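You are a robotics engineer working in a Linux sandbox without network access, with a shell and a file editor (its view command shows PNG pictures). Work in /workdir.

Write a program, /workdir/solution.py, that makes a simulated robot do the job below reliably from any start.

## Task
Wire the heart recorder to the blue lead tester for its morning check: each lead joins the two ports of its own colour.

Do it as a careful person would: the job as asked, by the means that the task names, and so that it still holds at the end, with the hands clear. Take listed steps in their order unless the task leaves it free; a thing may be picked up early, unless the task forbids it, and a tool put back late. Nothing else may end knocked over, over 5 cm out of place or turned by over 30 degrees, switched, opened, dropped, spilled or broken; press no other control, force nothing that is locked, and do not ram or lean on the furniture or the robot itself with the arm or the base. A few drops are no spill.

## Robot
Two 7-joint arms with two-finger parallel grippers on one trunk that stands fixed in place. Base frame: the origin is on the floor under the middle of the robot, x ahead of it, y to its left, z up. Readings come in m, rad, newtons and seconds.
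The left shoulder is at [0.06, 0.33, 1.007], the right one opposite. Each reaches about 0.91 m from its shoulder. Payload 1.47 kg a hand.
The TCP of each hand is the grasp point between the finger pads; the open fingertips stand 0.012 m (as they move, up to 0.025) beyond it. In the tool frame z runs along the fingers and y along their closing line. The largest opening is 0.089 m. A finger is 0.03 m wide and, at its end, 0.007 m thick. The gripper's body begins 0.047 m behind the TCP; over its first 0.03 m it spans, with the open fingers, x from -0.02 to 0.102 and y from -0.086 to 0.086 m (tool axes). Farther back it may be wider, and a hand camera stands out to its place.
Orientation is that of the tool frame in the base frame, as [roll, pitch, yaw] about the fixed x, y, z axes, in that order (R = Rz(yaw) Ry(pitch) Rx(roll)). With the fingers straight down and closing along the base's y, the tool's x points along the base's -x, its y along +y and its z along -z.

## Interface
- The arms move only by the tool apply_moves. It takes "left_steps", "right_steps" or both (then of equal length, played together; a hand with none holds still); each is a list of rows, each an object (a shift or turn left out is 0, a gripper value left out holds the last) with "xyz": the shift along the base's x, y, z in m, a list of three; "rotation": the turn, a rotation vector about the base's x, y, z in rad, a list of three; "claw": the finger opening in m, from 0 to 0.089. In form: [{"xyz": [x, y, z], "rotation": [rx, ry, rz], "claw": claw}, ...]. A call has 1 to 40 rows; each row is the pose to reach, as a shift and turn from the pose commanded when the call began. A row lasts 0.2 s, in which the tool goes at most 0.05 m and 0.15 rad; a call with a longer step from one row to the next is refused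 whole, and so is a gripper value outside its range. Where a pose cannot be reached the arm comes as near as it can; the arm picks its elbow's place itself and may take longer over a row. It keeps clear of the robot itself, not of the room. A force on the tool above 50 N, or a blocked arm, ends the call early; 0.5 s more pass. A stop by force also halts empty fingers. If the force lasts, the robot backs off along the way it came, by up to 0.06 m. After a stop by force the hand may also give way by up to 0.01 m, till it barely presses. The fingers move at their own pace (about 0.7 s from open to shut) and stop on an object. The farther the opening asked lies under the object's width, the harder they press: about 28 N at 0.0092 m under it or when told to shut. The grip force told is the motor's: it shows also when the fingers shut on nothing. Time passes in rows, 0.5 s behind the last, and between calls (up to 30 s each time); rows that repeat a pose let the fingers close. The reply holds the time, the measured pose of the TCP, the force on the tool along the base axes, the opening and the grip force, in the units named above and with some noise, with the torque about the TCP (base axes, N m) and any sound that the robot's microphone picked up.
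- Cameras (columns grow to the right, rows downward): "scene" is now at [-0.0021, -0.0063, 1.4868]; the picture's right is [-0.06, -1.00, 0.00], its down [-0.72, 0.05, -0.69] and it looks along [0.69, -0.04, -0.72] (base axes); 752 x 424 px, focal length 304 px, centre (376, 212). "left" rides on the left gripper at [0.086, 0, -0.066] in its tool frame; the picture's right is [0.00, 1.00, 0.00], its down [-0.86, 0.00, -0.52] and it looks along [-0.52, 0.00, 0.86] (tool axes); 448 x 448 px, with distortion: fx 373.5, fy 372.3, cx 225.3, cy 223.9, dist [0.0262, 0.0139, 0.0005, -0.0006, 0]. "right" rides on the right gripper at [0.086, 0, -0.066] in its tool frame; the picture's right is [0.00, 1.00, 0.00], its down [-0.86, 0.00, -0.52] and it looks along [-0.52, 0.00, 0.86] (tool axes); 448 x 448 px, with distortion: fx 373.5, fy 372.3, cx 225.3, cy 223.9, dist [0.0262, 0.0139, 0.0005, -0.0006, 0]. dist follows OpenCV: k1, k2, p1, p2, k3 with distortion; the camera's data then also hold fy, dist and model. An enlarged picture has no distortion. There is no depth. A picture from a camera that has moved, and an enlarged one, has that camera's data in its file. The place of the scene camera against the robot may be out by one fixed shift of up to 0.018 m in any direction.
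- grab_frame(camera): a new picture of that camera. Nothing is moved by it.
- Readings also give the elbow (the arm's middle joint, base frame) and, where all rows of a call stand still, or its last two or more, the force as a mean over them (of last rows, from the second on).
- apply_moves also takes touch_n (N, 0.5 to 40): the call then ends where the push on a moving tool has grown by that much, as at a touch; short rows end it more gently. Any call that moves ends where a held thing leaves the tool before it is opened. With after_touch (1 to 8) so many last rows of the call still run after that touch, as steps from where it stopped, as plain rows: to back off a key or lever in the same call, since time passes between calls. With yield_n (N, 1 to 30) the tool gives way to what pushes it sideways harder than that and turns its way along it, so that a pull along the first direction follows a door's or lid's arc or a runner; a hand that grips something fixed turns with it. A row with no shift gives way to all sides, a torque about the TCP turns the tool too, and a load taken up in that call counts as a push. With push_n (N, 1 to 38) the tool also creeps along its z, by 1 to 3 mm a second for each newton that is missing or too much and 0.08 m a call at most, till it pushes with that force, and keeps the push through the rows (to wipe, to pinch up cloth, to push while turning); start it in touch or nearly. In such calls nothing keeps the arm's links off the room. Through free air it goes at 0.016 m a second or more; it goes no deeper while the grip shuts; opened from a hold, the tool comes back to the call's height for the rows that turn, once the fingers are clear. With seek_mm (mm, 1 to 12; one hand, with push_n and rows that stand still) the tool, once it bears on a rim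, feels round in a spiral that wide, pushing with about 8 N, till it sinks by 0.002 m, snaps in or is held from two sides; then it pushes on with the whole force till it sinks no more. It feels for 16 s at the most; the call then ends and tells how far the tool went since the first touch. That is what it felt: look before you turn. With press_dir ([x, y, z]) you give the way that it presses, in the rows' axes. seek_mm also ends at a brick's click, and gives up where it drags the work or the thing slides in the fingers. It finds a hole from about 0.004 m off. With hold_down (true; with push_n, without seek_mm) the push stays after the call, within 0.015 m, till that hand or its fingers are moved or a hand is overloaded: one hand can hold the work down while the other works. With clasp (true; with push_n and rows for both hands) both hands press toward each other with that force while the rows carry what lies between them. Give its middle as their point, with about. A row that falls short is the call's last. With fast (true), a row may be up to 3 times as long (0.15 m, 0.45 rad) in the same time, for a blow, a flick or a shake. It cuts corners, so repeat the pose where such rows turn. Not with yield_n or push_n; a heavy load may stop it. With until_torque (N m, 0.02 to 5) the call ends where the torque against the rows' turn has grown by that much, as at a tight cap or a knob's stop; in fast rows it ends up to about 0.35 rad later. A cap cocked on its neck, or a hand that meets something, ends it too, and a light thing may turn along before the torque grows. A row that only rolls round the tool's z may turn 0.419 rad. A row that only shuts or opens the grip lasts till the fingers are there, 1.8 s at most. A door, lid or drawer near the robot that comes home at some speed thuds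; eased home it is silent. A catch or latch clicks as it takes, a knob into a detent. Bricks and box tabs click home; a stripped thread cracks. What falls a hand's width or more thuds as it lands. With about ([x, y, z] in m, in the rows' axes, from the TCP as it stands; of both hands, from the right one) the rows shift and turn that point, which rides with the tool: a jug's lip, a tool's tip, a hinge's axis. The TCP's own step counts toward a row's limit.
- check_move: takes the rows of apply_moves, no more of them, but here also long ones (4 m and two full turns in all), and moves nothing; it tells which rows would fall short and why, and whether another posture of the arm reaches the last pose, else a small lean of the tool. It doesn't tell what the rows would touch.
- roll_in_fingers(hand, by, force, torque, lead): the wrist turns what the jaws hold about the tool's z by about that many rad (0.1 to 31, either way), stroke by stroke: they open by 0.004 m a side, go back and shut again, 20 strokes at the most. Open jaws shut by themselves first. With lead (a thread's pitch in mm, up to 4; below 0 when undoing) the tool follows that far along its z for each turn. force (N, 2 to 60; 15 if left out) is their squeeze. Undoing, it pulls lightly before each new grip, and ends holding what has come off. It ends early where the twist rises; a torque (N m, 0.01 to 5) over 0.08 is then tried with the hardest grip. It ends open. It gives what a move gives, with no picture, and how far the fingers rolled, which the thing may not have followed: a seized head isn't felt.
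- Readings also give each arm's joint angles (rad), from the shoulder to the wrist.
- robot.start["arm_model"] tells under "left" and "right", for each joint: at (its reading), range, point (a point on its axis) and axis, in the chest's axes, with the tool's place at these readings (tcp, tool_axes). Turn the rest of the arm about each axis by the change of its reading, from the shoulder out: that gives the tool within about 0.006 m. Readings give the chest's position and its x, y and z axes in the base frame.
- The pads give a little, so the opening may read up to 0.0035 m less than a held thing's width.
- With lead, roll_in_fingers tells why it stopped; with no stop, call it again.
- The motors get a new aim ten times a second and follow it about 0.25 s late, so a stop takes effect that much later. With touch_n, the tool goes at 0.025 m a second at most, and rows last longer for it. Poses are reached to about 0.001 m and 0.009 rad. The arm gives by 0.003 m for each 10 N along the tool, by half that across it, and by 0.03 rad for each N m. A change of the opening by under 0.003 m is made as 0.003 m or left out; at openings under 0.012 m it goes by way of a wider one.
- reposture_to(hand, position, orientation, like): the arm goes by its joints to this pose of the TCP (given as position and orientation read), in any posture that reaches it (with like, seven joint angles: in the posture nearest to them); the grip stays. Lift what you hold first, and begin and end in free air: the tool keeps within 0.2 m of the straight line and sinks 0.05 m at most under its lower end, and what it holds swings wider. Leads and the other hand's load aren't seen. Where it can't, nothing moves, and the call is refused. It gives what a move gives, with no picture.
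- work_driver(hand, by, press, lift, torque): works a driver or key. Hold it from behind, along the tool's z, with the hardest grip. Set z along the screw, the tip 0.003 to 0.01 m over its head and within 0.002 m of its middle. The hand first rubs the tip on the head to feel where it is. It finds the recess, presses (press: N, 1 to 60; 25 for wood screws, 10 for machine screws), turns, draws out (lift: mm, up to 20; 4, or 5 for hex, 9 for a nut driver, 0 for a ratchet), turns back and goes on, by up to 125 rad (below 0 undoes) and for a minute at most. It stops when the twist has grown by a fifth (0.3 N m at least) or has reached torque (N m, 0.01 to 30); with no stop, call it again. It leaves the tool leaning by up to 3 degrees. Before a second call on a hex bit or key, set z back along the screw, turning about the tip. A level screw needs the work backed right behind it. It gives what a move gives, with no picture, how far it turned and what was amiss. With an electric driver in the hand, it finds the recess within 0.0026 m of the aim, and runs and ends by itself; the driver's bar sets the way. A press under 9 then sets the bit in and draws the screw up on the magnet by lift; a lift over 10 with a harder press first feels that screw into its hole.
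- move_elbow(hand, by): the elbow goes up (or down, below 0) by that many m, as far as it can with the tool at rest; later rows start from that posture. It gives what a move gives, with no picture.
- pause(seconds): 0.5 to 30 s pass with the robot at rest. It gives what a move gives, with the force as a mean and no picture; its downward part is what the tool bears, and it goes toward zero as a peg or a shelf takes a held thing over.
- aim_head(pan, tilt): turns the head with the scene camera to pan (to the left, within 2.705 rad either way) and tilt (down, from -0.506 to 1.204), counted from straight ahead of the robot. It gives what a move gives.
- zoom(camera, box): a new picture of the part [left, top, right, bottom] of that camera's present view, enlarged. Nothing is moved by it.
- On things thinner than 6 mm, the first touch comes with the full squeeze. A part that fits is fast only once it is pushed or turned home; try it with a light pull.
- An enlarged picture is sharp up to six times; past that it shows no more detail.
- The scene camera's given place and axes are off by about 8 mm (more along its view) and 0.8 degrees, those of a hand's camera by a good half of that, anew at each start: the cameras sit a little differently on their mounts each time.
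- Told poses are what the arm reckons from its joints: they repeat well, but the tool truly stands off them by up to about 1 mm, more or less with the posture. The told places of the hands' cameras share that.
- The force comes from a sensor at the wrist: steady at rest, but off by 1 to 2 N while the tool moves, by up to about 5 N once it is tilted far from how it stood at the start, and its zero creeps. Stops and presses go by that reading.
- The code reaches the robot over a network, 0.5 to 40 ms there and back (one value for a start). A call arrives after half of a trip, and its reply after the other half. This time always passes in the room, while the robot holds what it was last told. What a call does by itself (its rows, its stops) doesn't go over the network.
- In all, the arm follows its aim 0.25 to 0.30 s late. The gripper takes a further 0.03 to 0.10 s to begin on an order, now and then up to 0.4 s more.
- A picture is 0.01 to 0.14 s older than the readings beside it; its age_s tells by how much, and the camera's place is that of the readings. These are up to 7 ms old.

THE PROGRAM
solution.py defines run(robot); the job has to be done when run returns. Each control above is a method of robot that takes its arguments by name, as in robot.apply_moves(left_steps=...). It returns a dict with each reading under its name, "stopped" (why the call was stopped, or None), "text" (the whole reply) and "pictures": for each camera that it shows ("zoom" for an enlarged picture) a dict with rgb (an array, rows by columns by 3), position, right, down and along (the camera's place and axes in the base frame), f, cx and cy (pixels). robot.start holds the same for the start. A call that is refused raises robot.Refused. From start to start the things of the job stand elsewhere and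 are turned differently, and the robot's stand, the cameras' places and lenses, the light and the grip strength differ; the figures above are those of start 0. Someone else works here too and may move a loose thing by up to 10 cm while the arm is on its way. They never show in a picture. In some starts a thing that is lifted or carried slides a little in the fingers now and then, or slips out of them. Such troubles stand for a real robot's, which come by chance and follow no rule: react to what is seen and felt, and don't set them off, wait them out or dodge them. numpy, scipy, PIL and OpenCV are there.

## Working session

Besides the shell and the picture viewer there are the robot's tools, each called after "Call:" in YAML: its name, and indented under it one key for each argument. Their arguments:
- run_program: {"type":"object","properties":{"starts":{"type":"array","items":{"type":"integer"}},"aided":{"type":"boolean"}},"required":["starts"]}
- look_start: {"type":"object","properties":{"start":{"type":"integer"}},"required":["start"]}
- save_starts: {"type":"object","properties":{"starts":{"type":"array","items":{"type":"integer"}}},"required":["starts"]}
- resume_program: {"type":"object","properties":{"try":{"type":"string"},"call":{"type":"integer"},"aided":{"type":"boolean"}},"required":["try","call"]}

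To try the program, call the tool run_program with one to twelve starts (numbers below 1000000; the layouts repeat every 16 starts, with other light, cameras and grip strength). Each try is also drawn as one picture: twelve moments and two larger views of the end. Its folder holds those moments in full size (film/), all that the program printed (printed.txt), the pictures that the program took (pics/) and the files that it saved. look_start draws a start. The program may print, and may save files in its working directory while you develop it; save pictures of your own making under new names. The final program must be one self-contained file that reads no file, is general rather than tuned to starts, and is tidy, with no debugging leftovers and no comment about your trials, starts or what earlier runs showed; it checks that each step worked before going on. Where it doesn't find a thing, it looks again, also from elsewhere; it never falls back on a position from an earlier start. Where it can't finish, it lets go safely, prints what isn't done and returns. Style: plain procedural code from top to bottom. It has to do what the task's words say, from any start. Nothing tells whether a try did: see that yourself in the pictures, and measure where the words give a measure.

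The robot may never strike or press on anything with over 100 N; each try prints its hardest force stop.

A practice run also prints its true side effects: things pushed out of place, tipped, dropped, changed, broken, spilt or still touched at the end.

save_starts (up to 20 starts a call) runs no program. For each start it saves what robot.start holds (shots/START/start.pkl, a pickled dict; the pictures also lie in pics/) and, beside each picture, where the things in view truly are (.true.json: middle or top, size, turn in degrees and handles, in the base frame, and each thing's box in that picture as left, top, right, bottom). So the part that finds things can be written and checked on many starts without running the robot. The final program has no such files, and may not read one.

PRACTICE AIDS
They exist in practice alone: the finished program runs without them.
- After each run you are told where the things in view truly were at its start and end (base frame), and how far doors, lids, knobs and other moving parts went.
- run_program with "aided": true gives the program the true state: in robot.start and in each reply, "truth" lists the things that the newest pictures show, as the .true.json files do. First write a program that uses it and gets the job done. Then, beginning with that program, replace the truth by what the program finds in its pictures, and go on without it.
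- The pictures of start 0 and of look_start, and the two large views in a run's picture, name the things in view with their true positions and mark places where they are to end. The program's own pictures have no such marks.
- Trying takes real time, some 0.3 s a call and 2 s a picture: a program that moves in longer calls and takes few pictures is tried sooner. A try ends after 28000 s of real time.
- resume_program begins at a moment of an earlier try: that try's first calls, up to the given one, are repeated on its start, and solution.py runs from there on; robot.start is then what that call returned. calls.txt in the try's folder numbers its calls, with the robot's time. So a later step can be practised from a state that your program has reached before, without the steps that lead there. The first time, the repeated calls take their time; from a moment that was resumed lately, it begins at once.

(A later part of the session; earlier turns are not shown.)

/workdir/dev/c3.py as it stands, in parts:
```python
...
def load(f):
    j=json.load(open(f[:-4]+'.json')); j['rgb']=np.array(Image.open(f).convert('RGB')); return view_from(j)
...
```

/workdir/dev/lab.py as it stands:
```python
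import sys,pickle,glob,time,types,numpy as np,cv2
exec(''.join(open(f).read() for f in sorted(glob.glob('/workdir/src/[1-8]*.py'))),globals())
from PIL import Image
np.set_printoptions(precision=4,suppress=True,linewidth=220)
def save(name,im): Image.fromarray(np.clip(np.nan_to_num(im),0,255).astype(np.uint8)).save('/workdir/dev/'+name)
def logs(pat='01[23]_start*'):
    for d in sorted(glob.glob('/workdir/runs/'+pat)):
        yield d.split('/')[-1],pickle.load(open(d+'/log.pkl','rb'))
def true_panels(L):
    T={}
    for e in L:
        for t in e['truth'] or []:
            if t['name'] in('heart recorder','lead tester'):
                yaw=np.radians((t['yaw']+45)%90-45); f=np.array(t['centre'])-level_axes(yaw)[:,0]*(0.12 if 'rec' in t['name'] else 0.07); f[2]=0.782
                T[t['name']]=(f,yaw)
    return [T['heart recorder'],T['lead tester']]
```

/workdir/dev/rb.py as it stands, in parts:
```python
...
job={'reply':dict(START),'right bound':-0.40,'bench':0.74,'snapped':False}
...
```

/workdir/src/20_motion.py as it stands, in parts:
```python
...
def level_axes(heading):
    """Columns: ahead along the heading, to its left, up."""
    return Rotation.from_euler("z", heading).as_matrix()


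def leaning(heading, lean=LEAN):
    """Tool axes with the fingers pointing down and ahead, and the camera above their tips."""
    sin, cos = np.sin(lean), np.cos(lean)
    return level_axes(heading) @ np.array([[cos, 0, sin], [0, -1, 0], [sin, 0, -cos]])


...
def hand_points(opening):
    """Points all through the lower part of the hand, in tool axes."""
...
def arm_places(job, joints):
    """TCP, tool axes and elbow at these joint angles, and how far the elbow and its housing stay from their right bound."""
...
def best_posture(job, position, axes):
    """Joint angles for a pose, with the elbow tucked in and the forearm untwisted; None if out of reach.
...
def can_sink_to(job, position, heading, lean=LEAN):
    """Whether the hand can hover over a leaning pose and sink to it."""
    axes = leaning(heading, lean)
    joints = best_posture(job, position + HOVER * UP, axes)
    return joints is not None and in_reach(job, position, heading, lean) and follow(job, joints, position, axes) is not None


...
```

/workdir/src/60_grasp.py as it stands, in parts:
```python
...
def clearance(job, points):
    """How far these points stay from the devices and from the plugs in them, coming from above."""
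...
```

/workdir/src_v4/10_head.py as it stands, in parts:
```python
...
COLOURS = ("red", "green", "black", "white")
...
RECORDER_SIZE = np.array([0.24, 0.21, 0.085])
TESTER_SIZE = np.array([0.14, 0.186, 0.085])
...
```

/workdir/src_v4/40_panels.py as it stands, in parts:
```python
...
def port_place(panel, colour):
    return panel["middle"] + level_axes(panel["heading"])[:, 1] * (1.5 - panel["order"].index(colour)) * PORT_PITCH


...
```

```bash
cd /workdir; python3 dev/sum.py 034 2>&1 | cut -c1-260 | head -150
```

```text
== 034_start33
     !! detour #16 [0.5801, -0.3336, 0.9278] None
     !! big tuck #17 2 [0.5801, -0.3336, 0.9278] [-0.84, 0.21, 1.11, 2.17, 2.01, -0.39, -1.92] [1.8, 0.12, -1.67, 2.5, 0.75, -0.04, -0.52]
     !! high hop 5 True [0.509, -0.2517, 0.9878]
     !! high hop 4 True [0.509, -0.2517, 0.9908]
   black 0.672,-0.298  #44 s.83 h-69 tw8 c0/1 z-0.1 firm g12.3 p1 f-1.0 >6.4 R >2.2 ~4.1 ~5.9 * ~7.6 ~8.3 OK
   white 0.597,-0.415  #101 s.71 h-95 tw0 c0/0 z-0.6 firm g12.3 p1 f1.7 >8.6 R >2.5 ~3.7 ~5.1 * ~7.1 ~8.2 OK
   red   0.669,-0.544  #161 s.78 h-81 tw8 c0/1 z-0.3 firm g12.3 p1 f0.5 >7.1 R >3.3 ~5.0 ~7.1 * ~9.0 ~9.3 OK
   green 0.566,-0.492  #220 s.72 h-87 tw0 c0/0 z-0.6 firm g12.3 p1 f0.2 >7.1 R >7.1 ~10.5 * ~13.2 ~14.6 OK
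     !! high hop 2 True [0.509, -0.4414, 0.9908]
     !! high hop 2 True [0.6142, -0.1886, 0.8718]
   red   0.614,-0.154  #283 s.74 h103 tw0 c4/4 z3.8 loose g12.3 LAY (0.649,-0.136 h68) z4.4
     !! high hop 2 True [0.6396, -0.1568, 0.8718]
   red   0.651,-0.124  #314 s.80 h69 tw0 c0/0 z0.5 firm g12.3 p1 f0.6 >6.9 R >3.1 ~4.7 ~6.4 * ~7.9 ~9.1 OK
     !! high hop 2 True [0.558, -0.136, 0.8718]
   green 0.565,-0.102  #374 s.75 h78 tw0 c0/0 z0.3 firm g12.3 p1 f0.4 >6.7 R >2.9 ~4.9 ~7.1 * ~9.3 ~9.5 OK
     !! high hop 2 True [0.5436, -0.1429, 0.9114]
   black 0.561,0.041  #435 s.78 h106 tw0 c0/0 z0.4 firm g12.3 p1 f1.3 >8.9 R * >5.9 ~7.3 OK
     !! high hop 2 True [0.5528, -0.1906, 0.9114]
   white 0.577,-0.030  #497 s.73 h87 tw0 c0/0 z0.6 firm g12.3 p1 f-0.5 >6.0 R >5.2 * ~8.8 ~9.5 OK
     END t=1071.2 calls=558 real=1856 cpu=65
== 034_start34
     !! high hop 2 True [0.5856, -0.3438, 0.931]
   green 0.670,-0.192  #36 s.84 h90 tw-9 CABLE(0.675,-0.236) c1/22 z0.1 loose g2.4 LAY (0.585,-0.141 h91) zNone
     !! high hop 2 True [0.5668, -0.3045, 0.9312]
   red   0.631,-0.114  #66 s.80 h90 tw0 c3/4 z0.4 firm g12.3 p1 f-1.1 >5.4 R >3.1 ~4.6 * ~7.1 ~8.5 OK
     !! high hop 2 True [0.5829, -0.1253, 0.8717]
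     !! high hop 3 True [0.5968, -0.1052, 0.8744]
   green 0.601,-0.096  #126 s.77 h58 tw24 c4/6 z3.4 loose g12.3 LAY (0.583,-0.084 h91) z4.1
     !! high hop 2 True [0.5851, -0.108, 0.8717]
   green 0.587,-0.073  #158 s.73 h85 tw0 c5/5 z0.2 firm g11.9 p1 f-0.2 >5.2 ~8.4 R >3.7 ~5.5 * ~7.7 ~8.7 OK
     !! high hop 2 True [0.5646, -0.1767, 0.9113]
   black 0.596,-0.000  #219 s.70 h98 tw0 c0/0 z0.4 firm g12.3 p1 f-1.1 >5.1 R * >7.0 ~8.2 OK
     !! high hop 4 True [0.5423, -0.0257, 0.8732]
     !! high hop 3 True [0.5424, -0.0379, 0.8738]
     !! big tuck #295 2 [0.5434, -0.0378, 0.9307] [-0.74, 0.26, 1.25, 2.38, -0.02, 0.01, -0.37] [1.16, 0.11, -0.57, 2.26, 1.13, 0.21, -1.25]
     !! high hop 5 True [0.5425, -0.05, 0.8744]
   white 0.543,-0.037  #281 s.56 h91 tw0 c0/0 z0.3 firm g12.3 p1 f-1.5 >5.9 R >2.8 ~4.4 ~5.3 * ~7.5 ~8.7 OK
   black 0.645,-0.388  #355 s.79 h-77 tw0 c0/0 z0.4 firm g12.3 p1 f-0.3 >6.7 R >4.1 ~6.5 * ~9.0 ~9.3 OK
   white 0.565,-0.407  #415 s.85 h-84 tw0 c4/4 z2.4 loose g12.3 LAY (0.617,-0.383 h-75) z3.3
   white 0.621,-0.392  #443 s.72 h-77 tw0 c0/0 z0.5 firm g11.9 p1 f0.2 >7.7 R >2.2 ~3.4 ~4.5 * ~6.5 ~8.0 OK
   red   0.638,-0.523  #504 s.83 h-65 tw0 c0/0 z0.4 firm g12.3 p1 f0.1 >6.5 R * >8.7 ~9.9 OK
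   green 0.634,-0.457  #561 s.81 h-53 tw0 c0/0 z0.5 firm g12.3 p1 f-0.7 >6.3 R >4.1 ~6.7 * ~9.6 ~11.7 OK
     END t=1152.3 calls=617 real=1923 cpu=77
== 034_start36
     !! high hop 3 True [0.6279, 0.0073, 0.8719]
     !! high hop 3 True [0.627, 0.0193, 0.8727]
     !! high hop 4 True [0.6261, 0.0314, 0.8735]
   red   0.629,0.030  #37 s.72 h102 tw-148 c0/23 z0.9 loose g12.8 LAY z3.0
     survey 5
     !! high hop 3 True [0.6324, 0.0006, 0.8713]
     !! high hop 3 True [0.6361, 0.0053, 0.8724]
     !! high hop 4 True [0.6399, 0.0101, 0.8735]
   red   0.629,0.031  #83 s.82 h120 tw-163 CABLE(0.643,0.007) c0/29 z-0.0 loose g2.9 LAY z0.6
     survey 5
     !! high hop 3 True [0.6251, 0.0086, 0.8717]
     !! high hop 3 True [0.6243, 0.0214, 0.8726]
     !! high hop 4 True [0.6235, 0.0342, 0.8735]
   red   0.626,0.031  #129 s.82 h121 tw180 c0/35 z0.4 loose g12.5 LAY z1.1
     !! high hop 2 True [0.6262, -0.0038, 0.8708]
   red   0.626,0.031  #163 s.86 h119 tw-38 CABLE(0.654,-0.095) c3/36 z3.1 None g0.0
     survey 5
     !! high hop 3 True [0.6542, -0.1122, 0.8735]
   red   0.624,0.032  #201 s.75 h117 tw-31 CABLE(0.654,-0.108) c3/38 z3.4 None g0.0
     !! high hop 2 True [0.5282, 0.0299, 0.9302]
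     !! big tuck #242 2 [0.5721, -0.0117, 0.825] [0.18, 0.52, 0.53, 1.99, 1.66, -0.08, -1.96] [-0.07, 0.55, 0.7, 2.22, 0.49, -0.22, -0.9]
   green 0.551,0.023  #227 s.68 h93 tw0 c2/2 z1.6 firm g12.5 p1 f-1.6 >5.6 R >3.0 * ~6.7 ~8.2 OK
     !! high hop 2 True [0.624, -0.001, 0.8708]
   red   0.624,0.034  #287 s.76 h112 tw-50 CABLE(0.650,-0.072) c0/31 z-0.0 loose g1.9 LAY (0.579,-0.030 h90) z2.8
     survey 5
   white 0.534,0.198  #331 s.48 h97 tw0 c0/0 z0.4 firm g12.5 p1 f-0.3 >5.8 R >5.1 ~7.1 * ~9.8 ~10.3 OK
   red   0.666,-0.050  #393 s.40 h-41 tw21 CABLE(0.599,-0.011) c0/23 z0.2 loose g1.9 LAY (0.620,-0.154 h-63) z3.0
   black 0.589,0.159  #430 s.65 h100 tw-8 c0/1 z0.5 firm g12.5 p1 f-2.5 >4.3 R >1.8 ~3.5 ~5.7 * ~7.6 ~7.8 OK
   red   0.645,-0.200  #491 s.83 h-114 tw74 CABLE(0.602,-0.181) c0/17 z0.4 loose g1.6 LAY (0.624,-0.174 h-63) z1.6
   red   0.658,-0.198  #521 s.76 h-59 tw0 c1/1 z0.8 firm g12.5 p1 f0.9 >8.1 R * >8.0 ~8.4 OK
   black 0.626,-0.246  #577 s.70 h-98 tw8 c0/1 z0.7 firm g12.5 NOFACE FAIL LAY (0.604,-0.245 h-114) z0.9
   white 0.587,-0.212  #618 s.76 h-52 tw0 c0/0 z0.8 firm g12.5 p1 f0.6 >7.6 R >3.1 ~5.7 ~7.0 ~8.9 ~10.0 * ~12.2 ~13.6 OK
   black 0.599,-0.259  #681 s.74 h-108 tw0 c0/0 z0.5 firm g12.5 NOFACE FAIL LAY (0.621,-0.280 h-88) z1.3
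   green 0.564,-0.326  #720 s.75 h-81 tw0 c0/0 z0.5 firm g12.5 p1 f0.1 >6.6 R >5.8 * ~9.1 ~11.2 OK
   black 0.618,-0.290  #777 s.71 h-87 tw0 c0/0 z0.5 firm g12.5 NOFACE FAIL LAY (0.570,-0.272 h-87) z1.3
     !! high hop 3 True [0.6525, -0.1727, 0.8735]
     !! HAUL stopped [0.5269, -0.0443, 0.8248] 0.7077 F0 [-1.4, 0.2, -0.3] | STOP ho0.104 dj0.38 F[0.6, -1.5, -1.0]
   red   0.665,-0.194  #815 s.39 h-144 tw139 CABLE(0.657,-0.173) c0/14 z-0.0 loose g2.9 LAY (0.527,-0.044 h40) NOCARRY z7.5
     !! high hop 3 True [0.6309, -0.1671, 0.8735]
   red   0.665,-0.195  #851 s.58 h-143 tw143 CABLE(0.635,-0.167) c0/16 z3.4 None g0.0
     !! high hop 3 True [0.6208, -0.1756, 0.8735]
     !! HAUL stopped [0.5196, -0.0267, 0.8248] 0.7077 F0 [0.3, -0.5, -0.9] | STOP ho0.153 dj0.51 F[0.7, -0.7, -0.9]
   red   0.665,-0.195  #878 s.34 h-144 tw129 CABLE(0.625,-0.177) c3/21 z0.2 loose g2.4 LAY (0.520,-0.027 h40) NOCARRY z3.8
     !! high hop 3 True [0.6406, -0.1815, 0.8735]
   red   0.664,-0.194  #914 s.53 h-138 tw134 CABLE(0.645,-0.182) c0/16 z0.2 loose g2.4 LAY (0.528,-0.043 h40) NOCARRY zNone
     !! high hop 3 True [0.6623, -0.1841, 0.8727]
     !! high hop 3 True [0.6611, -0.197, 0.8735]
   red   0.665,-0.193  #944 s.70 h-138 tw172 c0/22 z8.8 None g0.0
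     !! high hop 3 True [0.6156, -0.1186, 0.8735]
     !! #990 ROOM -0.045 apply_moves [-0.03, 0.43, 0.22, 2.32, -0.8, -0.32, 0.34]
     !! REFUSED reposture_to it found no way there; nothing moved
     !! REFUSED reposture_to it found no way there; nothing moved
     !! REFUSED reposture_to it found no way there; nothing moved
     !! big tuck #992 3 [0.5664, -0.1142, 0.8248] [0.18, 0.62, -0.18, 1.88, -1.83, -0.72, 1.02] [0.18, 0.62, -0.18, 1.88, -1.83, -0.72, 1.02]
     !! REFUSED reposture_to it found no way there; nothing moved
     !! REFUSED reposture_to it found no way there; nothing moved
     !! REFUSED reposture_to it found no way there; nothing moved
     !! big tuck #996 4 [0.5498, -0.1099, 0.8248] [0.2, 0.85, -0.21, 1.48, -2.12, -1.08, 0.99] [0.3, 0.61, -0.31, 2.02, -1.61, -0.82, 0.21]
     !! big tuck #1006 5 [0.5426, -0.126, 0.8638] [0.3, 0.97, -0.43, 1.22, -2.11, -1.43, 0.89] [0.37, 0.41, -0.26, 1.91, 0.88, 1.17, -2.24]
   red   0.665,-0.196  #974 s.51 h-138 tw149 CABLE(0.620,-0.118) c1/25 z-0.1 loose g2.4 LAY (0.550,-0.110 h90) z4.7
     !! high hop 3 True [0.5739, -0.1705, 0.8735]
     !! #1036 apply_moves [0.5661, -0.1657, 0.7714] [-1.4, 0.7, -0.4] 0.0029 stopped in row 1 (right hand): the force on the tool changed by as much as was asked; the commanded pose now lies on the row's line, as far along as the tool got ['heard: pop']
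     !! detour #1049 [0.507, -0.0296, 0.9298] [0.507, 0.0104, 0.9298]
   red   0.633,-0.137  #1022 s.83 h-103 tw75 CABLE(0.578,-0.173) c0/20 z0.4 loose g2.9 LAY (0.519,-0.019 h40) zNone
     !! NOT IN PORT tester red
     !! #1062 reposture_to [0.5978, -0.2209, 0.9597] [-1.6, 0.1, -0.1] 0.0883 None ['heard: thud, thud']
     survey 5
   red   0.511,-0.369  #1071 nolook
     survey 5
   black 0.605,-0.262  #1091 s.42 h-129 tw24 c0/18 z1.0 firm g12.5 NOFACE FAIL LAY (0.572,-0.261 h-112) z2.4
     survey 5
   black 0.566,-0.276  #1154 s.55 h-118 tw0 c0/0 z0.6 firm g12.5 NOFACE FAIL LAY (0.589,-0.279 h-112) z1.1
     survey 5
   black 0.585,-0.289  #1210 s.67 h-112 tw0 c0/0 z0.6 firm g12.0 NOFACE FAIL LAY (0.580,-0.243 h-112) z1.5
     survey 5
   black 0.577,-0.264  #1267 s.38 h-122 tw0 c0/0 z0.5 firm g12.0 NOFACE FAIL LAY (0.577,-0.231 h-112) z1.1
     survey 5
   black 0.574,-0.258  #1331 s.45 h-121 tw-2 CABLE(0.590,-0.233) c0/14 z0.3 loose g2.4 LAY (0.554,-0.221 h-62) z-0.1
     survey 5
   black 0.569,-0.254  #1379 s.68 h-67 tw0 c0/0 z0.7 firm g12.0 NOFACE FAIL LAY (0.632,-0.290 h-62) z1.3
     survey 5
   black 0.637,-0.296  #1427 s.64 h-76 tw8 c0/1 z0.8 firm g12.5 NOFACE FAIL LAY (0.630,-0.257 h-62) z1.4
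     survey 5
   black 0.637,-0.268  #1476 s.73 h-64 tw0 c0/0 z0.6 firm g12.5 NOFACE FAIL LAY (0.575,-0.213 h-62) z1.5
     survey 5
   black 0.574,-0.225  #1526 s.68 h-27 tw0 c0/0 z0.7 firm g12.5 NOFACE FAIL LAY (0.586,-0.205 h-62) z1.2
     survey 5
   black 0.582,-0.216  #1576 s.77 h-26 tw0 c0/0 z0.9 firm g12.5 NOFACE FAIL LAY (0.607,-0.215 h-62) z1.5
     survey 5
     !! high hop 3 True [0.6007, -0.2302, 0.8735]
   black 0.603,-0.235  #1626 s.73 h-30 tw-32 c0/9 z1.2 loose g12.5 LAY (0.607,-0.209 h-62) z2.3
     survey 5
   black 0.607,-0.217  #1670 s.73 h-46 tw0 c0/0 z0.8 firm g12.5 NOFACE FAIL LAY (0.624,-0.232 h-62) z1.4
     survey 5
   black 0.620,-0.247  #1718 s.74 h-36 tw0 c0/0 z0.6 firm g12.5 NOFACE FAIL LAY (0.564,-0.240 h-62) z1.5
     survey 5
   black 0.566,-0.248  #1767 s.71 h-51 tw-8 CABLE(0.550,-0.225) c0/14 z0.4 loose g5.1 LAY (0.581,-0.253 h-62) z0.1
     survey 5
   black 0.602,-0.274  #1808 s.79 h-65 tw0 c0/0 z0.5 firm g12.5 NOFACE FAIL LAY (0.566,-0.274 h-62) z1.5
     END t=3459.1 calls=1836 real=7091 cpu=384
== 034_start39
```

```bash
cd /workdir; cat runs/034_start39/log.txt | cut -c1-300; cat runs/034_start39/calls.txt | cut -c1-300; ls runs/034_start39/pics
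```

```text
> find_panels #3 t=12.1
  pic 5
  pic 7
  pic 9
  pic 13
  pic 14
< find_panels False
  state [-5.5802, 0.6711, -0.448, -2.5431, 0.0498, 4.2979] 0.7410 [{score:0.8205, middle:[0.7147, -0.0807, 0.783], heading:0.0308, name:tester}, {score:0.3780, middle:[0.7197, -0.2067, 0.783], heading:0.0465, name:recorder}]
1 3.2 s apply_moves
2 7.8 s reposture_to
3 12.1 s reposture_to
4 13.1 s reposture_to
5 13.1 s grab_frame
6 14.7 s reposture_to
7 14.7 s grab_frame
8 16.4 s reposture_to
9 16.4 s grab_frame
10 22.4 s apply_moves
11 23.9 s reposture_to
12 25.6 s reposture_to
13 25.6 s grab_frame
14 26.0 s grab_frame
000_left.json
000_left.png
000_right.json
000_right.png
000_scene.json
000_scene.png
007_right.json
007_right.png
009_right.json
009_right.png
011_right.json
011_right.png
016_right.json
016_right.png
017_right.json
017_right.png
```

```bash
cd /workdir; python3 - <<'E'
from PIL import Image
ims=[Image.open(f'runs/034_start39/pics/{n}_right.png') for n in ('007','009','011','016','017')]
W=Image.new('RGB',(448*3,448*2))
for i,im in enumerate(ims): W.paste(im,(448*(i%3),448*(i//3)))
W.paste(Image.open('runs/034_start39/pics/000_scene.png').resize((448,253)),(896,448))
W.save('dev/a.png')
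E
cat runs/034_start39/pics/017_right.json | head -30; cat dev/pv.py
```

```text
{"position": [0.6003, -0.0856, 0.9876], "right": [0.0, -1.0, -0.0016], "down": [-0.988, 0.0002, -0.1549], "along": [0.1549, 0.0016, -0.988], "f": 373.5, "cx": 225.3, "cy": 223.9, "fy": 372.3, "dist": [0.0262, 0.0139, 0.0005, -0.0006, 0], "model": "radial", "age_s": 0.094}import sys,glob,numpy as np,cv2
from PIL import Image
def picmap(run):
    d='/workdir/runs/'+run
    calls=[int(l.split()[0]) for l in open(d+'/calls.txt') if 'grab_frame' in l or 'zoom' in l]
    fs=sorted((f for f in glob.glob(d+'/pics/*.png') if not f.split('/')[-1].startswith('000_')),key=lambda f:int(f.split('/')[-1].split('_')[0]))
    return dict(zip(calls[-len(fs):],fs))
if __name__=='__main__':
    # pv.py run cols scale calls...
    m=picmap(sys.argv[1]); cols=int(sys.argv[2]); sc=float(sys.argv[3]); ims=[]
    for n in map(int,sys.argv[4:]):
        k=min(m,key=lambda c:abs(c-n)); im=np.array(Image.open(m[k]).convert('RGB'))[:340]
        im=cv2.resize(im,None,fx=sc,fy=sc,interpolation=cv2.INTER_CUBIC if sc>1 else cv2.INTER_AREA); cv2.putText(im,str(k),(4,16),0,0.6,(255,255,0),2); ims.append(im)
    H=max(i.shape[0] for i in ims); W=max(i.shape[1] for i in ims); out=np.zeros(((len(ims)+cols-1)//cols*H,cols*W,3),np.uint8)
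    for k,im in enumerate(ims): out[k//cols*H:k//cols*H+im.shape[0],k%cols*W:k%cols*W+im.shape[1]]=im
    Image.fromarray(out).save('/workdir/dev/a.png')
```

View /workdir/dev/a.png

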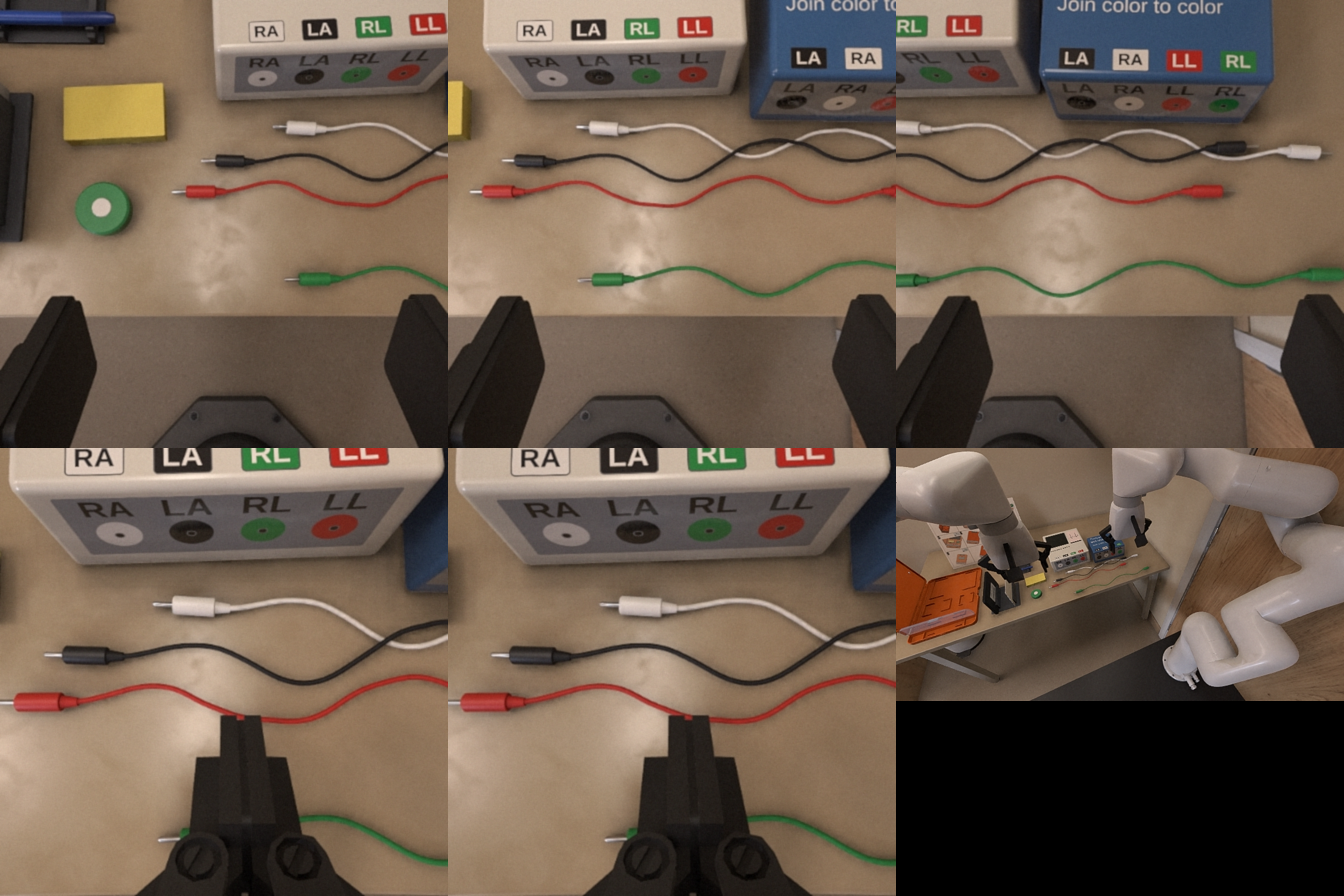

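```bash
cd /workdir/dev; cat > e1.py <<'E'
from rb import *
job['right bound']=-0.49
for rb_ in (-0.488,):
  job['right bound']=rb_
  for h in (-8,2):
    print('bound',rb_,'h',h)
    for x in (0.50,0.55,0.60,0.65):
        line=''
        for z in (0.79,0.83,0.88,0.93,0.99):
            for y in np.arange(-0.20,-0.401,-0.02):
                j=best_posture(job,np.array([x,y,z]),leaning(np.radians(h)))
                line+='x' if j is None else ('.' if arm_places(job,j)[3]>-0.01 else 'o')
            line+=' '
        print(x,line)
E
python3 e1.py; grep -n "state" ../runs/034_start3[346]/log.txt | cut -c1-330
```

```text
bound -0.488 h -8
0.5 ........... ........... ........... ........... ........... 
0.55 ........... ........... .........xx ........... ........... 
0.6 ........... ........... ........... ........... ........... 
0.65 ........... ........... ........... ........... ........... 
bound -0.488 h 2
0.5 ........... ........... ........xxx ........... ........... 
0.55 ........... ........... ....xxxxxxx ........... ........... 
0.6 ........... ........... .........oo ........... ........... 
0.65 ........... ..........o ..........o ........... ........... 
../runs/034_start33/log.txt:8:  state [0.5157, 4.1057, -0.1495, 5.525, -1.1286, -10.7592] 0.7378 [{score:0.8717, middle:[0.7178, -0.122, 0.7798], heading:0.0589, name:recorder}, {score:0.8723, middle:[0.7203, -0.3414, 0.7798], heading:-0.0845, name:tester}]
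../runs/034_start33/log.txt:21:  state [0.5053, 3.6535, -3.1078, 5.525, -1.1286, -10.7592] 0.7408 [{score:0.8717, middle:[0.7178, -0.122, 0.7828], heading:0.0589, name:recorder}, {score:0.8723, middle:[0.7203, -0.3414, 0.7828], heading:-0.0845, name:tester}]
../runs/034_start34/log.txt:8:  state [-0.4363, -2.6396, -0.0768, 7.1379, -3.9135, -3.3281] 0.7494 [{score:0.7683, middle:[0.7025, -0.1386, 0.7914], heading:0.0299, name:recorder}, {score:0.7862, middle:[0.722, -0.3613, 0.7914], heading:-0.1812, name:tester}]
../runs/034_start34/log.txt:17:  state [-0.4477, -1.2859, 8.5221, 7.1379, -3.9135, -3.3281] 0.7407 [{score:0.7683, middle:[0.7025, -0.1386, 0.7827], heading:0.0299, name:recorder}, {score:0.7862, middle:[0.722, -0.3613, 0.7827], heading:-0.1812, name:tester}]
../runs/034_start36/log.txt:8:  state [-0.0129, 2.7865, -0.5451, 8.2028, -9.4435, -6.3898] 0.7500 [{score:0.8406, middle:[0.6813, 0.0063, 0.792], heading:0.0118, name:recorder}, {score:0.8365, middle:[0.7514, -0.2023, 0.792], heading:-0.4179, name:tester}]
../runs/034_start36/log.txt:17:  state [-0.0414, 4.3737, 9.4912, 8.2028, -9.4435, -6.3898] 0.7398 [{score:0.8406, middle:[0.6813, 0.0063, 0.7818], heading:0.0118, name:recorder}, {score:0.8365, middle:[0.7514, -0.2023, 0.7818], heading:-0.4179, name:tester}]
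```

```bash
cd /workdir; sed -n '/#577/,/#618/p' runs/034_start36/log.txt | cut -c1-330 | head -60; grep -n "TRACK" runs/034_start36/log.txt | head; python3 dev/pv.py 034_start36 3 1 37 83 331 577 600 604
```

```text
> see_to_plug #577 t=1086.9
  > look_closely {colour:black, middle:[0.626, -0.2457, 0.7458], heading:-1.7258, score:0.6766, radius:0.0060} #577 t=1086.9
    pic 580
  < look_closely {colour:black, middle:[0.6265, -0.2447, 0.7458], heading:-1.7138, score:0.7038, radius:0.0060}
  > take_hold {position:[0.6274, -0.2337, 0.7685], heading:-1.5742, lean:0.6981, opening:0.0225, pinch:[0.6274, -0.2382, 0.7398], radius:0.0060, backwards:False, clutter:0.0000, cost:1.1644} #580 t=1093.8
    = touch_down 0.7405 d=0.0007
  < take_hold firm
    hang 0.0233 gap 0.0125
    joints [0.75, 0.9, -0.48, 1.5, -0.3, 1.11, 2.14]
  > plug_in #587 t=1107.5
    > face_port #587 t=1107.5
      > carry [0.6952, -0.1086, 0.8051] -0.4182 #587 t=1107.5
        haul [0.6952, -0.1086, 0.8698] -0.4182 F0 [-0.9, -0.1, -0.1] |  ho0.110 dj0.15 F[-0.8, 0.0, -0.3] |  ho0.101 dj0.26 F[-0.8, 0.2, 0.2] |  ho0.119 dj0.16 F[-0.6, 0.1, 0.2]
      < carry True
      pic 595
      = refit_panel [red, black, white] {score:0.8365, middle:[0.7513, -0.2024, 0.7818], heading:-0.4195, name:tester}
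    < face_port False
  < plug_in False
    aim [-0.3288, 0.9459] joints [1.0, 0.76, -0.7, 1.76, -0.31, 0.33, 1.25]
  > lay_down #596 t=1124.8
    > carry [0.6038, -0.2449, 0.7685] -1.9903 #596 t=1124.8
      haul [0.6038, -0.2449, 0.8698] -1.9903 F0 [-0.7, 0.0, 0.2] |  ho0.161 dj0.13 F[-0.9, 0.2, 0.1] |  ho0.173 dj0.24 F[-0.8, 0.1, -0.2] |  ho0.130 dj0.14 F[-0.7, 0.2, 0.2] |  ho0.120 dj0.26 F[-0.7, 0.3, -0.1]
    < carry True
    > put_down #603 t=1138.1
      = touch_down 0.7407 d=0.0009
      > let_go #606 t=1146.8
        rise F0 [-0.5, 0.0, 0.2] |  ho0.092 dj0.03 F[-0.8, 0.2, 0.4] |  ho0.085 dj0.02 F[-0.8, 0.0, 0.2]
      < let_go None
    < put_down None
  < lay_down None
< see_to_plug None
> survey #610 t=1156.1
  pic 614
  pic 616
  pic 618
< survey 3
= loose_plugs [{colour:green, middle:[0.5675, -0.3423, 0.7458], heading:-1.4170, score:0.7623, radius:0.0060}, {colour:red, middle:[0.6619, -0.1959, 0.7458], heading:-2.5303, score:0.7003, radius:0.0060}, {colour:white, middle:[0.5868, -0.2117, 0.7458], heading:-0.8782, score:0.6327, radius:0.0060}, {colour:black, middle:[0.5993
= next_plug [{colour:white, middle:[0.5868, -0.2117, 0.7458], heading:-0.8782, score:0.6327, radius:0.0060}, False]
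> see_to_plug #618 t=1166.6
```

View /workdir/dev/a.png

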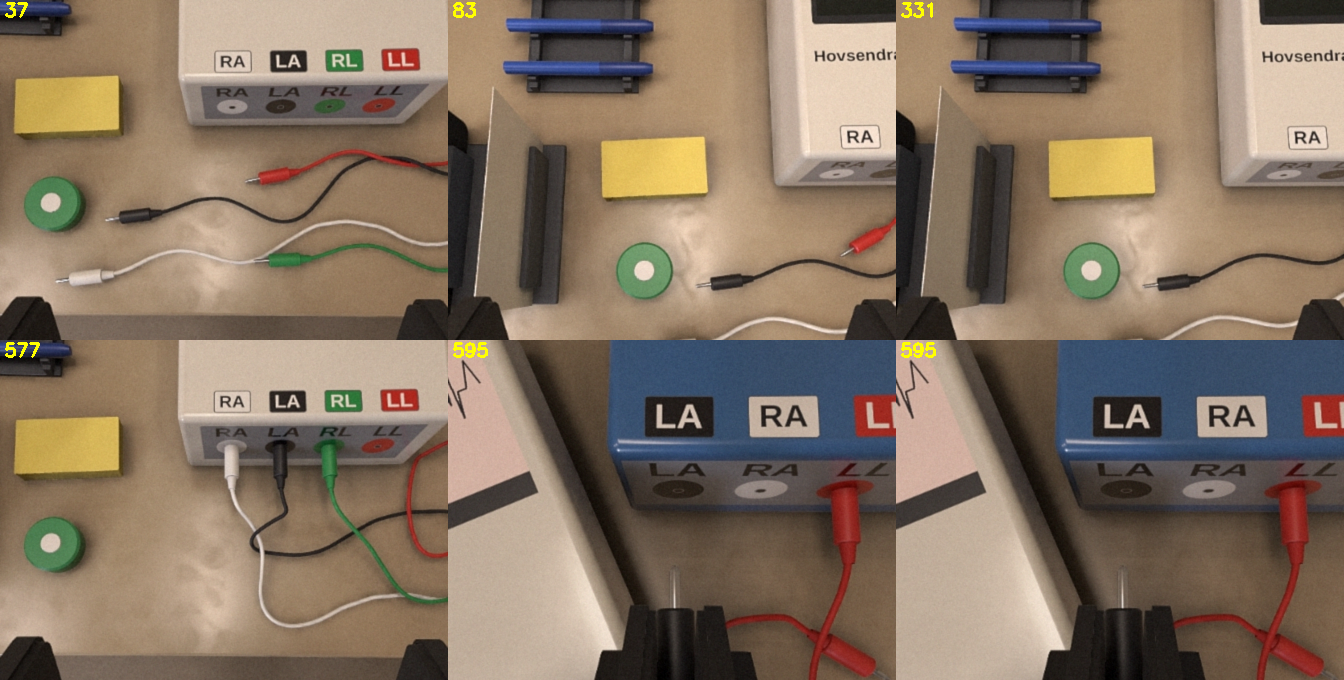

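```bash
cd /workdir; grep -n "^ *pic" runs/034_start36/log.txt | awk '{printf $NF" "}' | cut -c1-700; python3 dev/pv.py 034_start36 3 1 41 285 318 391 396 428 489 815 819 1026 1058 1066
```

```text
5 7 9 13 15 18 20 23 33 35 37 40 66 68 70 73 75 78 80 83 86 112 114 116 119 121 124 126 129 132 159 161 163 167 183 185 188 191 193 196 198 201 204 222 224 227 231 249 252 283 285 287 291 313 315 318 321 323 326 328 331 334 352 355 389 391 393 396 398 400 402 425 427 430 433 451 454 487 489 491 494 516 518 521 524 537 540 572 574 577 580 595 614 616 618 621 634 637 676 678 681 684 699 716 718 720 723 738 741 773 775 777 780 794 811 813 815 818 820 822 846 848 851 854 856 873 875 878 881 883 885 909 911 914 917 939 941 944 947 969 971 974 977 1017 1019 1022 1025 1054 1056 1058 1061 1063 1066 1068 1071 1074 1076 1078 1081 1083 1086 1088 1091 1095 1097 1099 1101 1117 1136 1138 1140 1143 1145 11
```

View /workdir/dev/a.png

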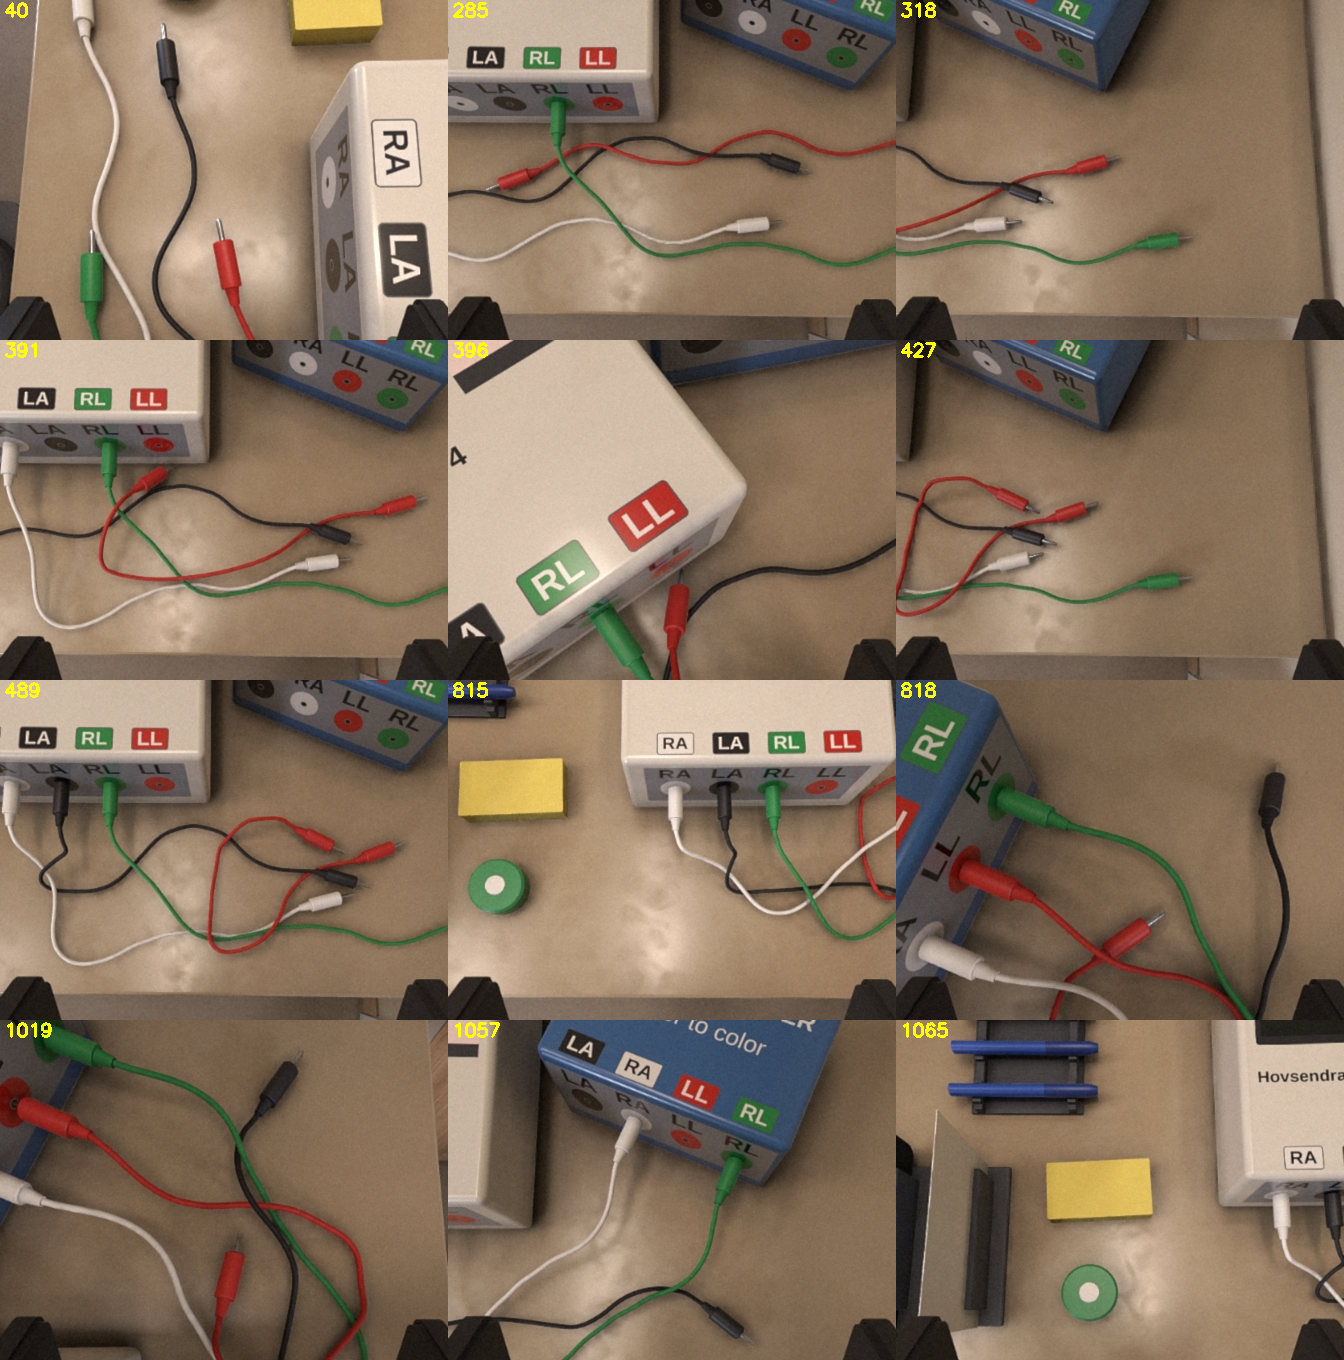

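```bash
cd /workdir/dev; cat c6.py | head -60; ls ../shots; cat > e2.py <<'E'
from rb import *
job['right bound']=-0.40
for x in (0.54,0.60,0.66):
    print('x',x,'headings -150..150 by 10')
    for y in (0.2,0.15,0.1,0.05,0,-0.05,-0.1,-0.2,-0.3,-0.4):
        print('%5.2f'%y,''.join(('|' if h%90==0 else '.') if can_sink_to(job,np.array([x,y,0.769]),np.radians(h)) else 'x' for h in range(-150,151,10)))
E
python3 e2.py
```

```text
from lab import *
from c3 import load
from pv import picmap
import re,types
START=pickle.load(open('/workdir/shots/0/start.pkl','rb'))
def mock(run,k0=8):
    d='/workdir/runs/'+run; job=pickle.load(open(d+'/job.pkl','rb')); m=picmap(run); L=open(d+'/log.txt').read().split('\n')
    st=[l for l in L if l.startswith('  state')][1]; P=re.findall(r'middle:(\[[^\]]*\]), heading:([-\d.]+)',st)
    for p,(mi,h) in zip(job['panels'],P): p['middle']=np.array(eval(mi)); p['heading']=float(h); p['plugged']={}
    V=[load(m[k]) for k in sorted(m)[k0:k0+3]]
    job.update(robot=types.SimpleNamespace(start=START),reply=START,tried=[],goes=[],device=None)
    B=[bench_map(job, v, v["position"] + [0.08, 0, 0], (0.16, 0.24), 0.0015) for v in V]
    job['edge']=front_edge(job,B); job['plugs']=loose_plugs(job,B); return job,B
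def carry(job,p,h): print('      lay',p[:2].round(3),round(np.degrees(h)))
def put_down(job): pass
import lab
if __name__=='__main__':
  lay_down.__globals__.update(carry=carry,put_down=put_down)
  for run in ('025_start3','026_start2','026_start5','026_start8','026_start9'):
    job,B=mock(run); t=time.time(); p,a=next_plug(job); print(run,'next',p['colour'],p['middle'][:2].round(3),a,'%.1fs'%(time.time()-t))
    for plug in job['plugs']:
        t=time.time(); gs=plug_grasps(job, plug, np.r_[TWISTS, TWISTS + np.pi])+cable_grasps(job, find_stretches(job,B, plug["colour"]), plug["middle"]); g=best_grasp(job,gs)
        if g is None: print('  ',plug['colour'],plug['middle'][:2].round(3),'NONE'); continue
        if g['square'] and g['cost']<6: continue
        print('  ',plug['colour'],plug['middle'][:2].round(3),round(np.degrees(plug['heading'])),'->','cable' if g['radius']<0.003 else 'plug','sq'*int(g['square']),'lean%.0f h%.0f span%.0f open%.0f c%.1f/%.1f'%(np.degrees(g['lean']),np.degrees(g['heading']),1000*np.linalg.norm((g['pinch']-plug['middle'])[:2]),1000*g['opening'],g['clutter'],g['cost']),'%.1fs'%(time.time()-t))
        lay_down(job,B,plug,g)
0
1
10
11
12
13
14
15
2
3
4
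5
6
7
8
9
x 0.54 headings -150..150 by 10
 0.20 xxxxxxxxxxxxx..|........|...xxx
 0.15 xxxxxxxxxxx....|........|....xx
 0.10 xxxxxxxxx......|........|.....x
 0.05 xxxxxxxx.......|........|......
 0.00 xxxxxx|........|........|......
-0.05 xxxx..|........|.....x..|......
-0.10 xx....|........|...xxxx.|......
-0.20 ......|........|..xxxxxxxxxx...
-0.30 ......|........|.xxxxxxxxxxxxxx
-0.40 ......|.......xxxxxxxxxxxxxxxxx
x 0.6 headings -150..150 by 10
 0.20 xxxxxxxxxxxxxx.|........|..xxxx
 0.15 xxxxxxxxxxxx...|........|...xxx
 0.10 xxxxxxxxxx.....|........|...xxx
 0.05 xxxxxxxxx......|........|....xx
 0.00 xxxxxxxx.......|........|.....x
-0.05 xxxxxx|........|....x...|.....x
-0.10 xxxxx.|........|....xx..|......
-0.20 xx....|........|.xxxxxxxxxxx...
-0.30 ......|........|xxxxxxxxxxxxxxx
-0.40 ......|.......xxxxxxxxxxxxxxxxx
x 0.66 headings -150..150 by 10
 0.20 xxxxxxxxxxxxxxx|........xxxxxxx
 0.15 xxxxxxxxxxxxx..|........|.xxxxx
 0.10 xxxxxxxxxxxx...|........|.xxxxx
 0.05 xxxxxxxxxx.....|........|..xxxx
 0.00 xxxxxxxxx......|........|...xxx
-0.05 xxxxxxxx.......|........|...xxx
-0.10 xxxxxxx........|........|...xxx
-0.20 xxxxx.|........|...xxxxxxxxxxxx
-0.30 xxxx..|........xxxxxxxxxxxxxxxx
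-0.40 xxx...|.......xxxxxxxxxxxxxxxxx
```

```bash
cd /workdir/dev; python3 -c "
import json,glob
f=sorted(glob.glob('../shots/4/pics/*.true.json')); print(f); d=json.load(open(f[0])); print(str(d)[:900])"; cat > e3.py <<'E'
from rb import *
import json
def layout(n):
    T={}; P=[]
    for f in sorted(glob.glob(f'../shots/{n}/pics/*.true.json')):
        d=json.load(open(f)); d=d if isinstance(d,list) else d.get('things',d)
        for t in d:
            if t['name'] in('heart recorder','lead tester'):
                yaw=np.radians((t['yaw']+45)%90-45); c=np.array(t['centre'])-level_axes(yaw)[:,0]*(0.12 if 'rec' in t['name'] else 0.07); c[2]=0.782
                T[t['name']]={'middle':c,'heading':yaw,'size':RECORDER_SIZE if 'rec' in t['name'] else TESTER_SIZE,'plugged':{},'order':COLOURS,'name':t['name'].split()[1]}
    return [T.get('heart recorder'),T.get('lead tester')]
if __name__=='__main__':
  for n in range(16):
    P=layout(n)
    if None in P: print(n,'missing'); continue
    out=''
    for p,o,c,s in ((P[0],P[1],'white',-1),(P[1],P[0],'red',1)):
        job['panels']=[o]; out+=' | '
        for roll in (-18,0,10,20,30,40):
            A=level_axes(p['heading'])@Rotation.from_euler('x',s*np.radians(roll)).as_matrix()
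            cl=[clearance(job,port_place(p,c)+A@([pin-0.039,0,up])+hand_points(0.019)@(A@leaning(0)).T) for pin,up in((-0.03,0.0233),(-0.012,0.0233),(0.002,0.0143))]
            out+=' %d:%s'%(roll,'/'.join('%d'%round(1000*v) for v in cl))
    print(n,P[0]['middle'][:2].round(3),round(np.degrees(P[0]['heading'])),P[1]['middle'][:2].round(3),round(np.degrees(P[1]['heading'])),out.split('|')[2],' rec',out.split('|')[1].split()[:2])
E
python3 e3.py
```

```text
['../shots/4/pics/000_left.true.json', '../shots/4/pics/000_right.true.json', '../shots/4/pics/000_scene.true.json']
{'time_s': 0.0, 'things': [{'name': 'green lead', 'centre': [0.561, -0.173, 0.742], 'corners': [[0.571, -0.344, 0.746], [0.571, -0.344, 0.746], [0.552, -0.001, 0.746], [0.552, -0.001, 0.746]], 'top_z': 0.746, 'box': [-2, 191, 87, 208]}, {'name': 'green plug', 'centre': [0.55, 0.023, 0.746], 'size': [0.012, 0.012, 0.052], 'yaw': 9.0, 'tilt': 90, 'foot_top_z': [0.74, 0.753], 'box': [86, 192, 132, 204]}, {'name': 'green plug', 'centre': [0.572, -0.368, 0.746], 'size': [0.012, 0.012, 0.052], 'yaw': 10.0, 'tilt': 90, 'foot_top_z': [0.74, 0.752]}, {'name': 'white lead', 'centre': [0.565, 0.006, 0.742], 'corners': [[0.579, -0.165, 0.746], [0.579, -0.165, 0.746], [0.537, 0.176, 0.746], [0.537, 0.176, 0.746]], 'top_z': 0.746, 'box': [-2, 186, 241, 225]}, {'name': 'white plug', 'centre': [0.534, 0.2, 0.746], 'size': [0.012, 0.012, 0.052], 'yaw': 12.0, 'tilt': 90, 'foot_top_z': [0.74, 0.753], 'box'
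0 missing
1 missing
2 missing
3 missing
4 missing
5 missing
6 missing
7 missing
8 missing
9 missing
10 missing
11 missing
12 missing
13 missing
14 missing
15 missing
```

```bash
cd /workdir/dev; python3 - <<'E'
import json,glob
for n in range(16):
    out=[]
    for f in sorted(glob.glob(f'../shots/{n}/pics/*.true.json')):
        for t in json.load(open(f))['things']:
            if 'recorder' in t['name'] or 'tester' in t['name']: out.append((f.split('_')[-1][:5],t['name'],t['centre'],t.get('yaw')))
    print(n,out)
E
ls -d ../runs/* | tr '\n' ' '; grep -h "^  state" ../runs/0[23]*/log.txt | wc -l
```

```text
0 []
1 []
2 []
3 []
4 []
5 [('left.', 'lead tester', [0.761, -0.214, 0.782], -96.0), ('right', 'lead tester', [0.761, -0.214, 0.782], -96.0), ('scene', 'lead tester', [0.761, -0.214, 0.782], -96.0)]
6 []
7 []
8 []
9 []
10 []
11 []
12 []
13 []
14 []
15 [('left.', 'lead tester', [0.781, -0.201, 0.782], -89.0), ('right', 'lead tester', [0.781, -0.201, 0.782], -89.0), ('scene', 'lead tester', [0.781, -0.201, 0.782], -89.0)]
../runs/002_start0 ../runs/003_start0 ../runs/004_start0 ../runs/005_start0 ../runs/006_start0 ../runs/007_start0 ../runs/008_start0 ../runs/009_start0 ../runs/009_start2 ../runs/009_start5 ../runs/009_start8 ../runs/010_start3 ../runs/011_start3 ../runs/012_start16 ../runs/012_start17 ../runs/012_start18 ../runs/012_start19 ../runs/013_start20 ../runs/013_start21 ../runs/013_start22 ../runs/013_start23 ../runs/013_start24 ../runs/013_start25 ../runs/013_start26 ../runs/013_start27 ../runs/013_start28 ../runs/013_start29 ../runs/013_start30 ../runs/013_start31 ../runs/014_start0 ../runs/015_start0 ../runs/015_start1 ../runs/015_start2 ../runs/015_start3 ../runs/016_start2 ../runs/017_start2 ../runs/018_start2 ../runs/019_start2 ../runs/020_start2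 ../runs/021_start2 ../runs/022_start2 ../runs/023_start2 ../runs/024_start2 ../runs/025_start2 ../runs/025_start3 ../runs/025_start5 ../runs/025_start8 ../runs/026_start2 ../runs/026_start5 ../runs/026_start8 ../runs/026_start9 ../runs/027_start5 ../runs/029_start11 ../runs/030_start32 ../runs/030_start35 ../runs/030_start37 ../runs/030_start38 ../runs/031_start37 ../runs/032_start35 ../runs/033_start35 ../runs/034_start33 ../runs/034_start34 ../runs/034_start36 ../runs/034_start39 31
```

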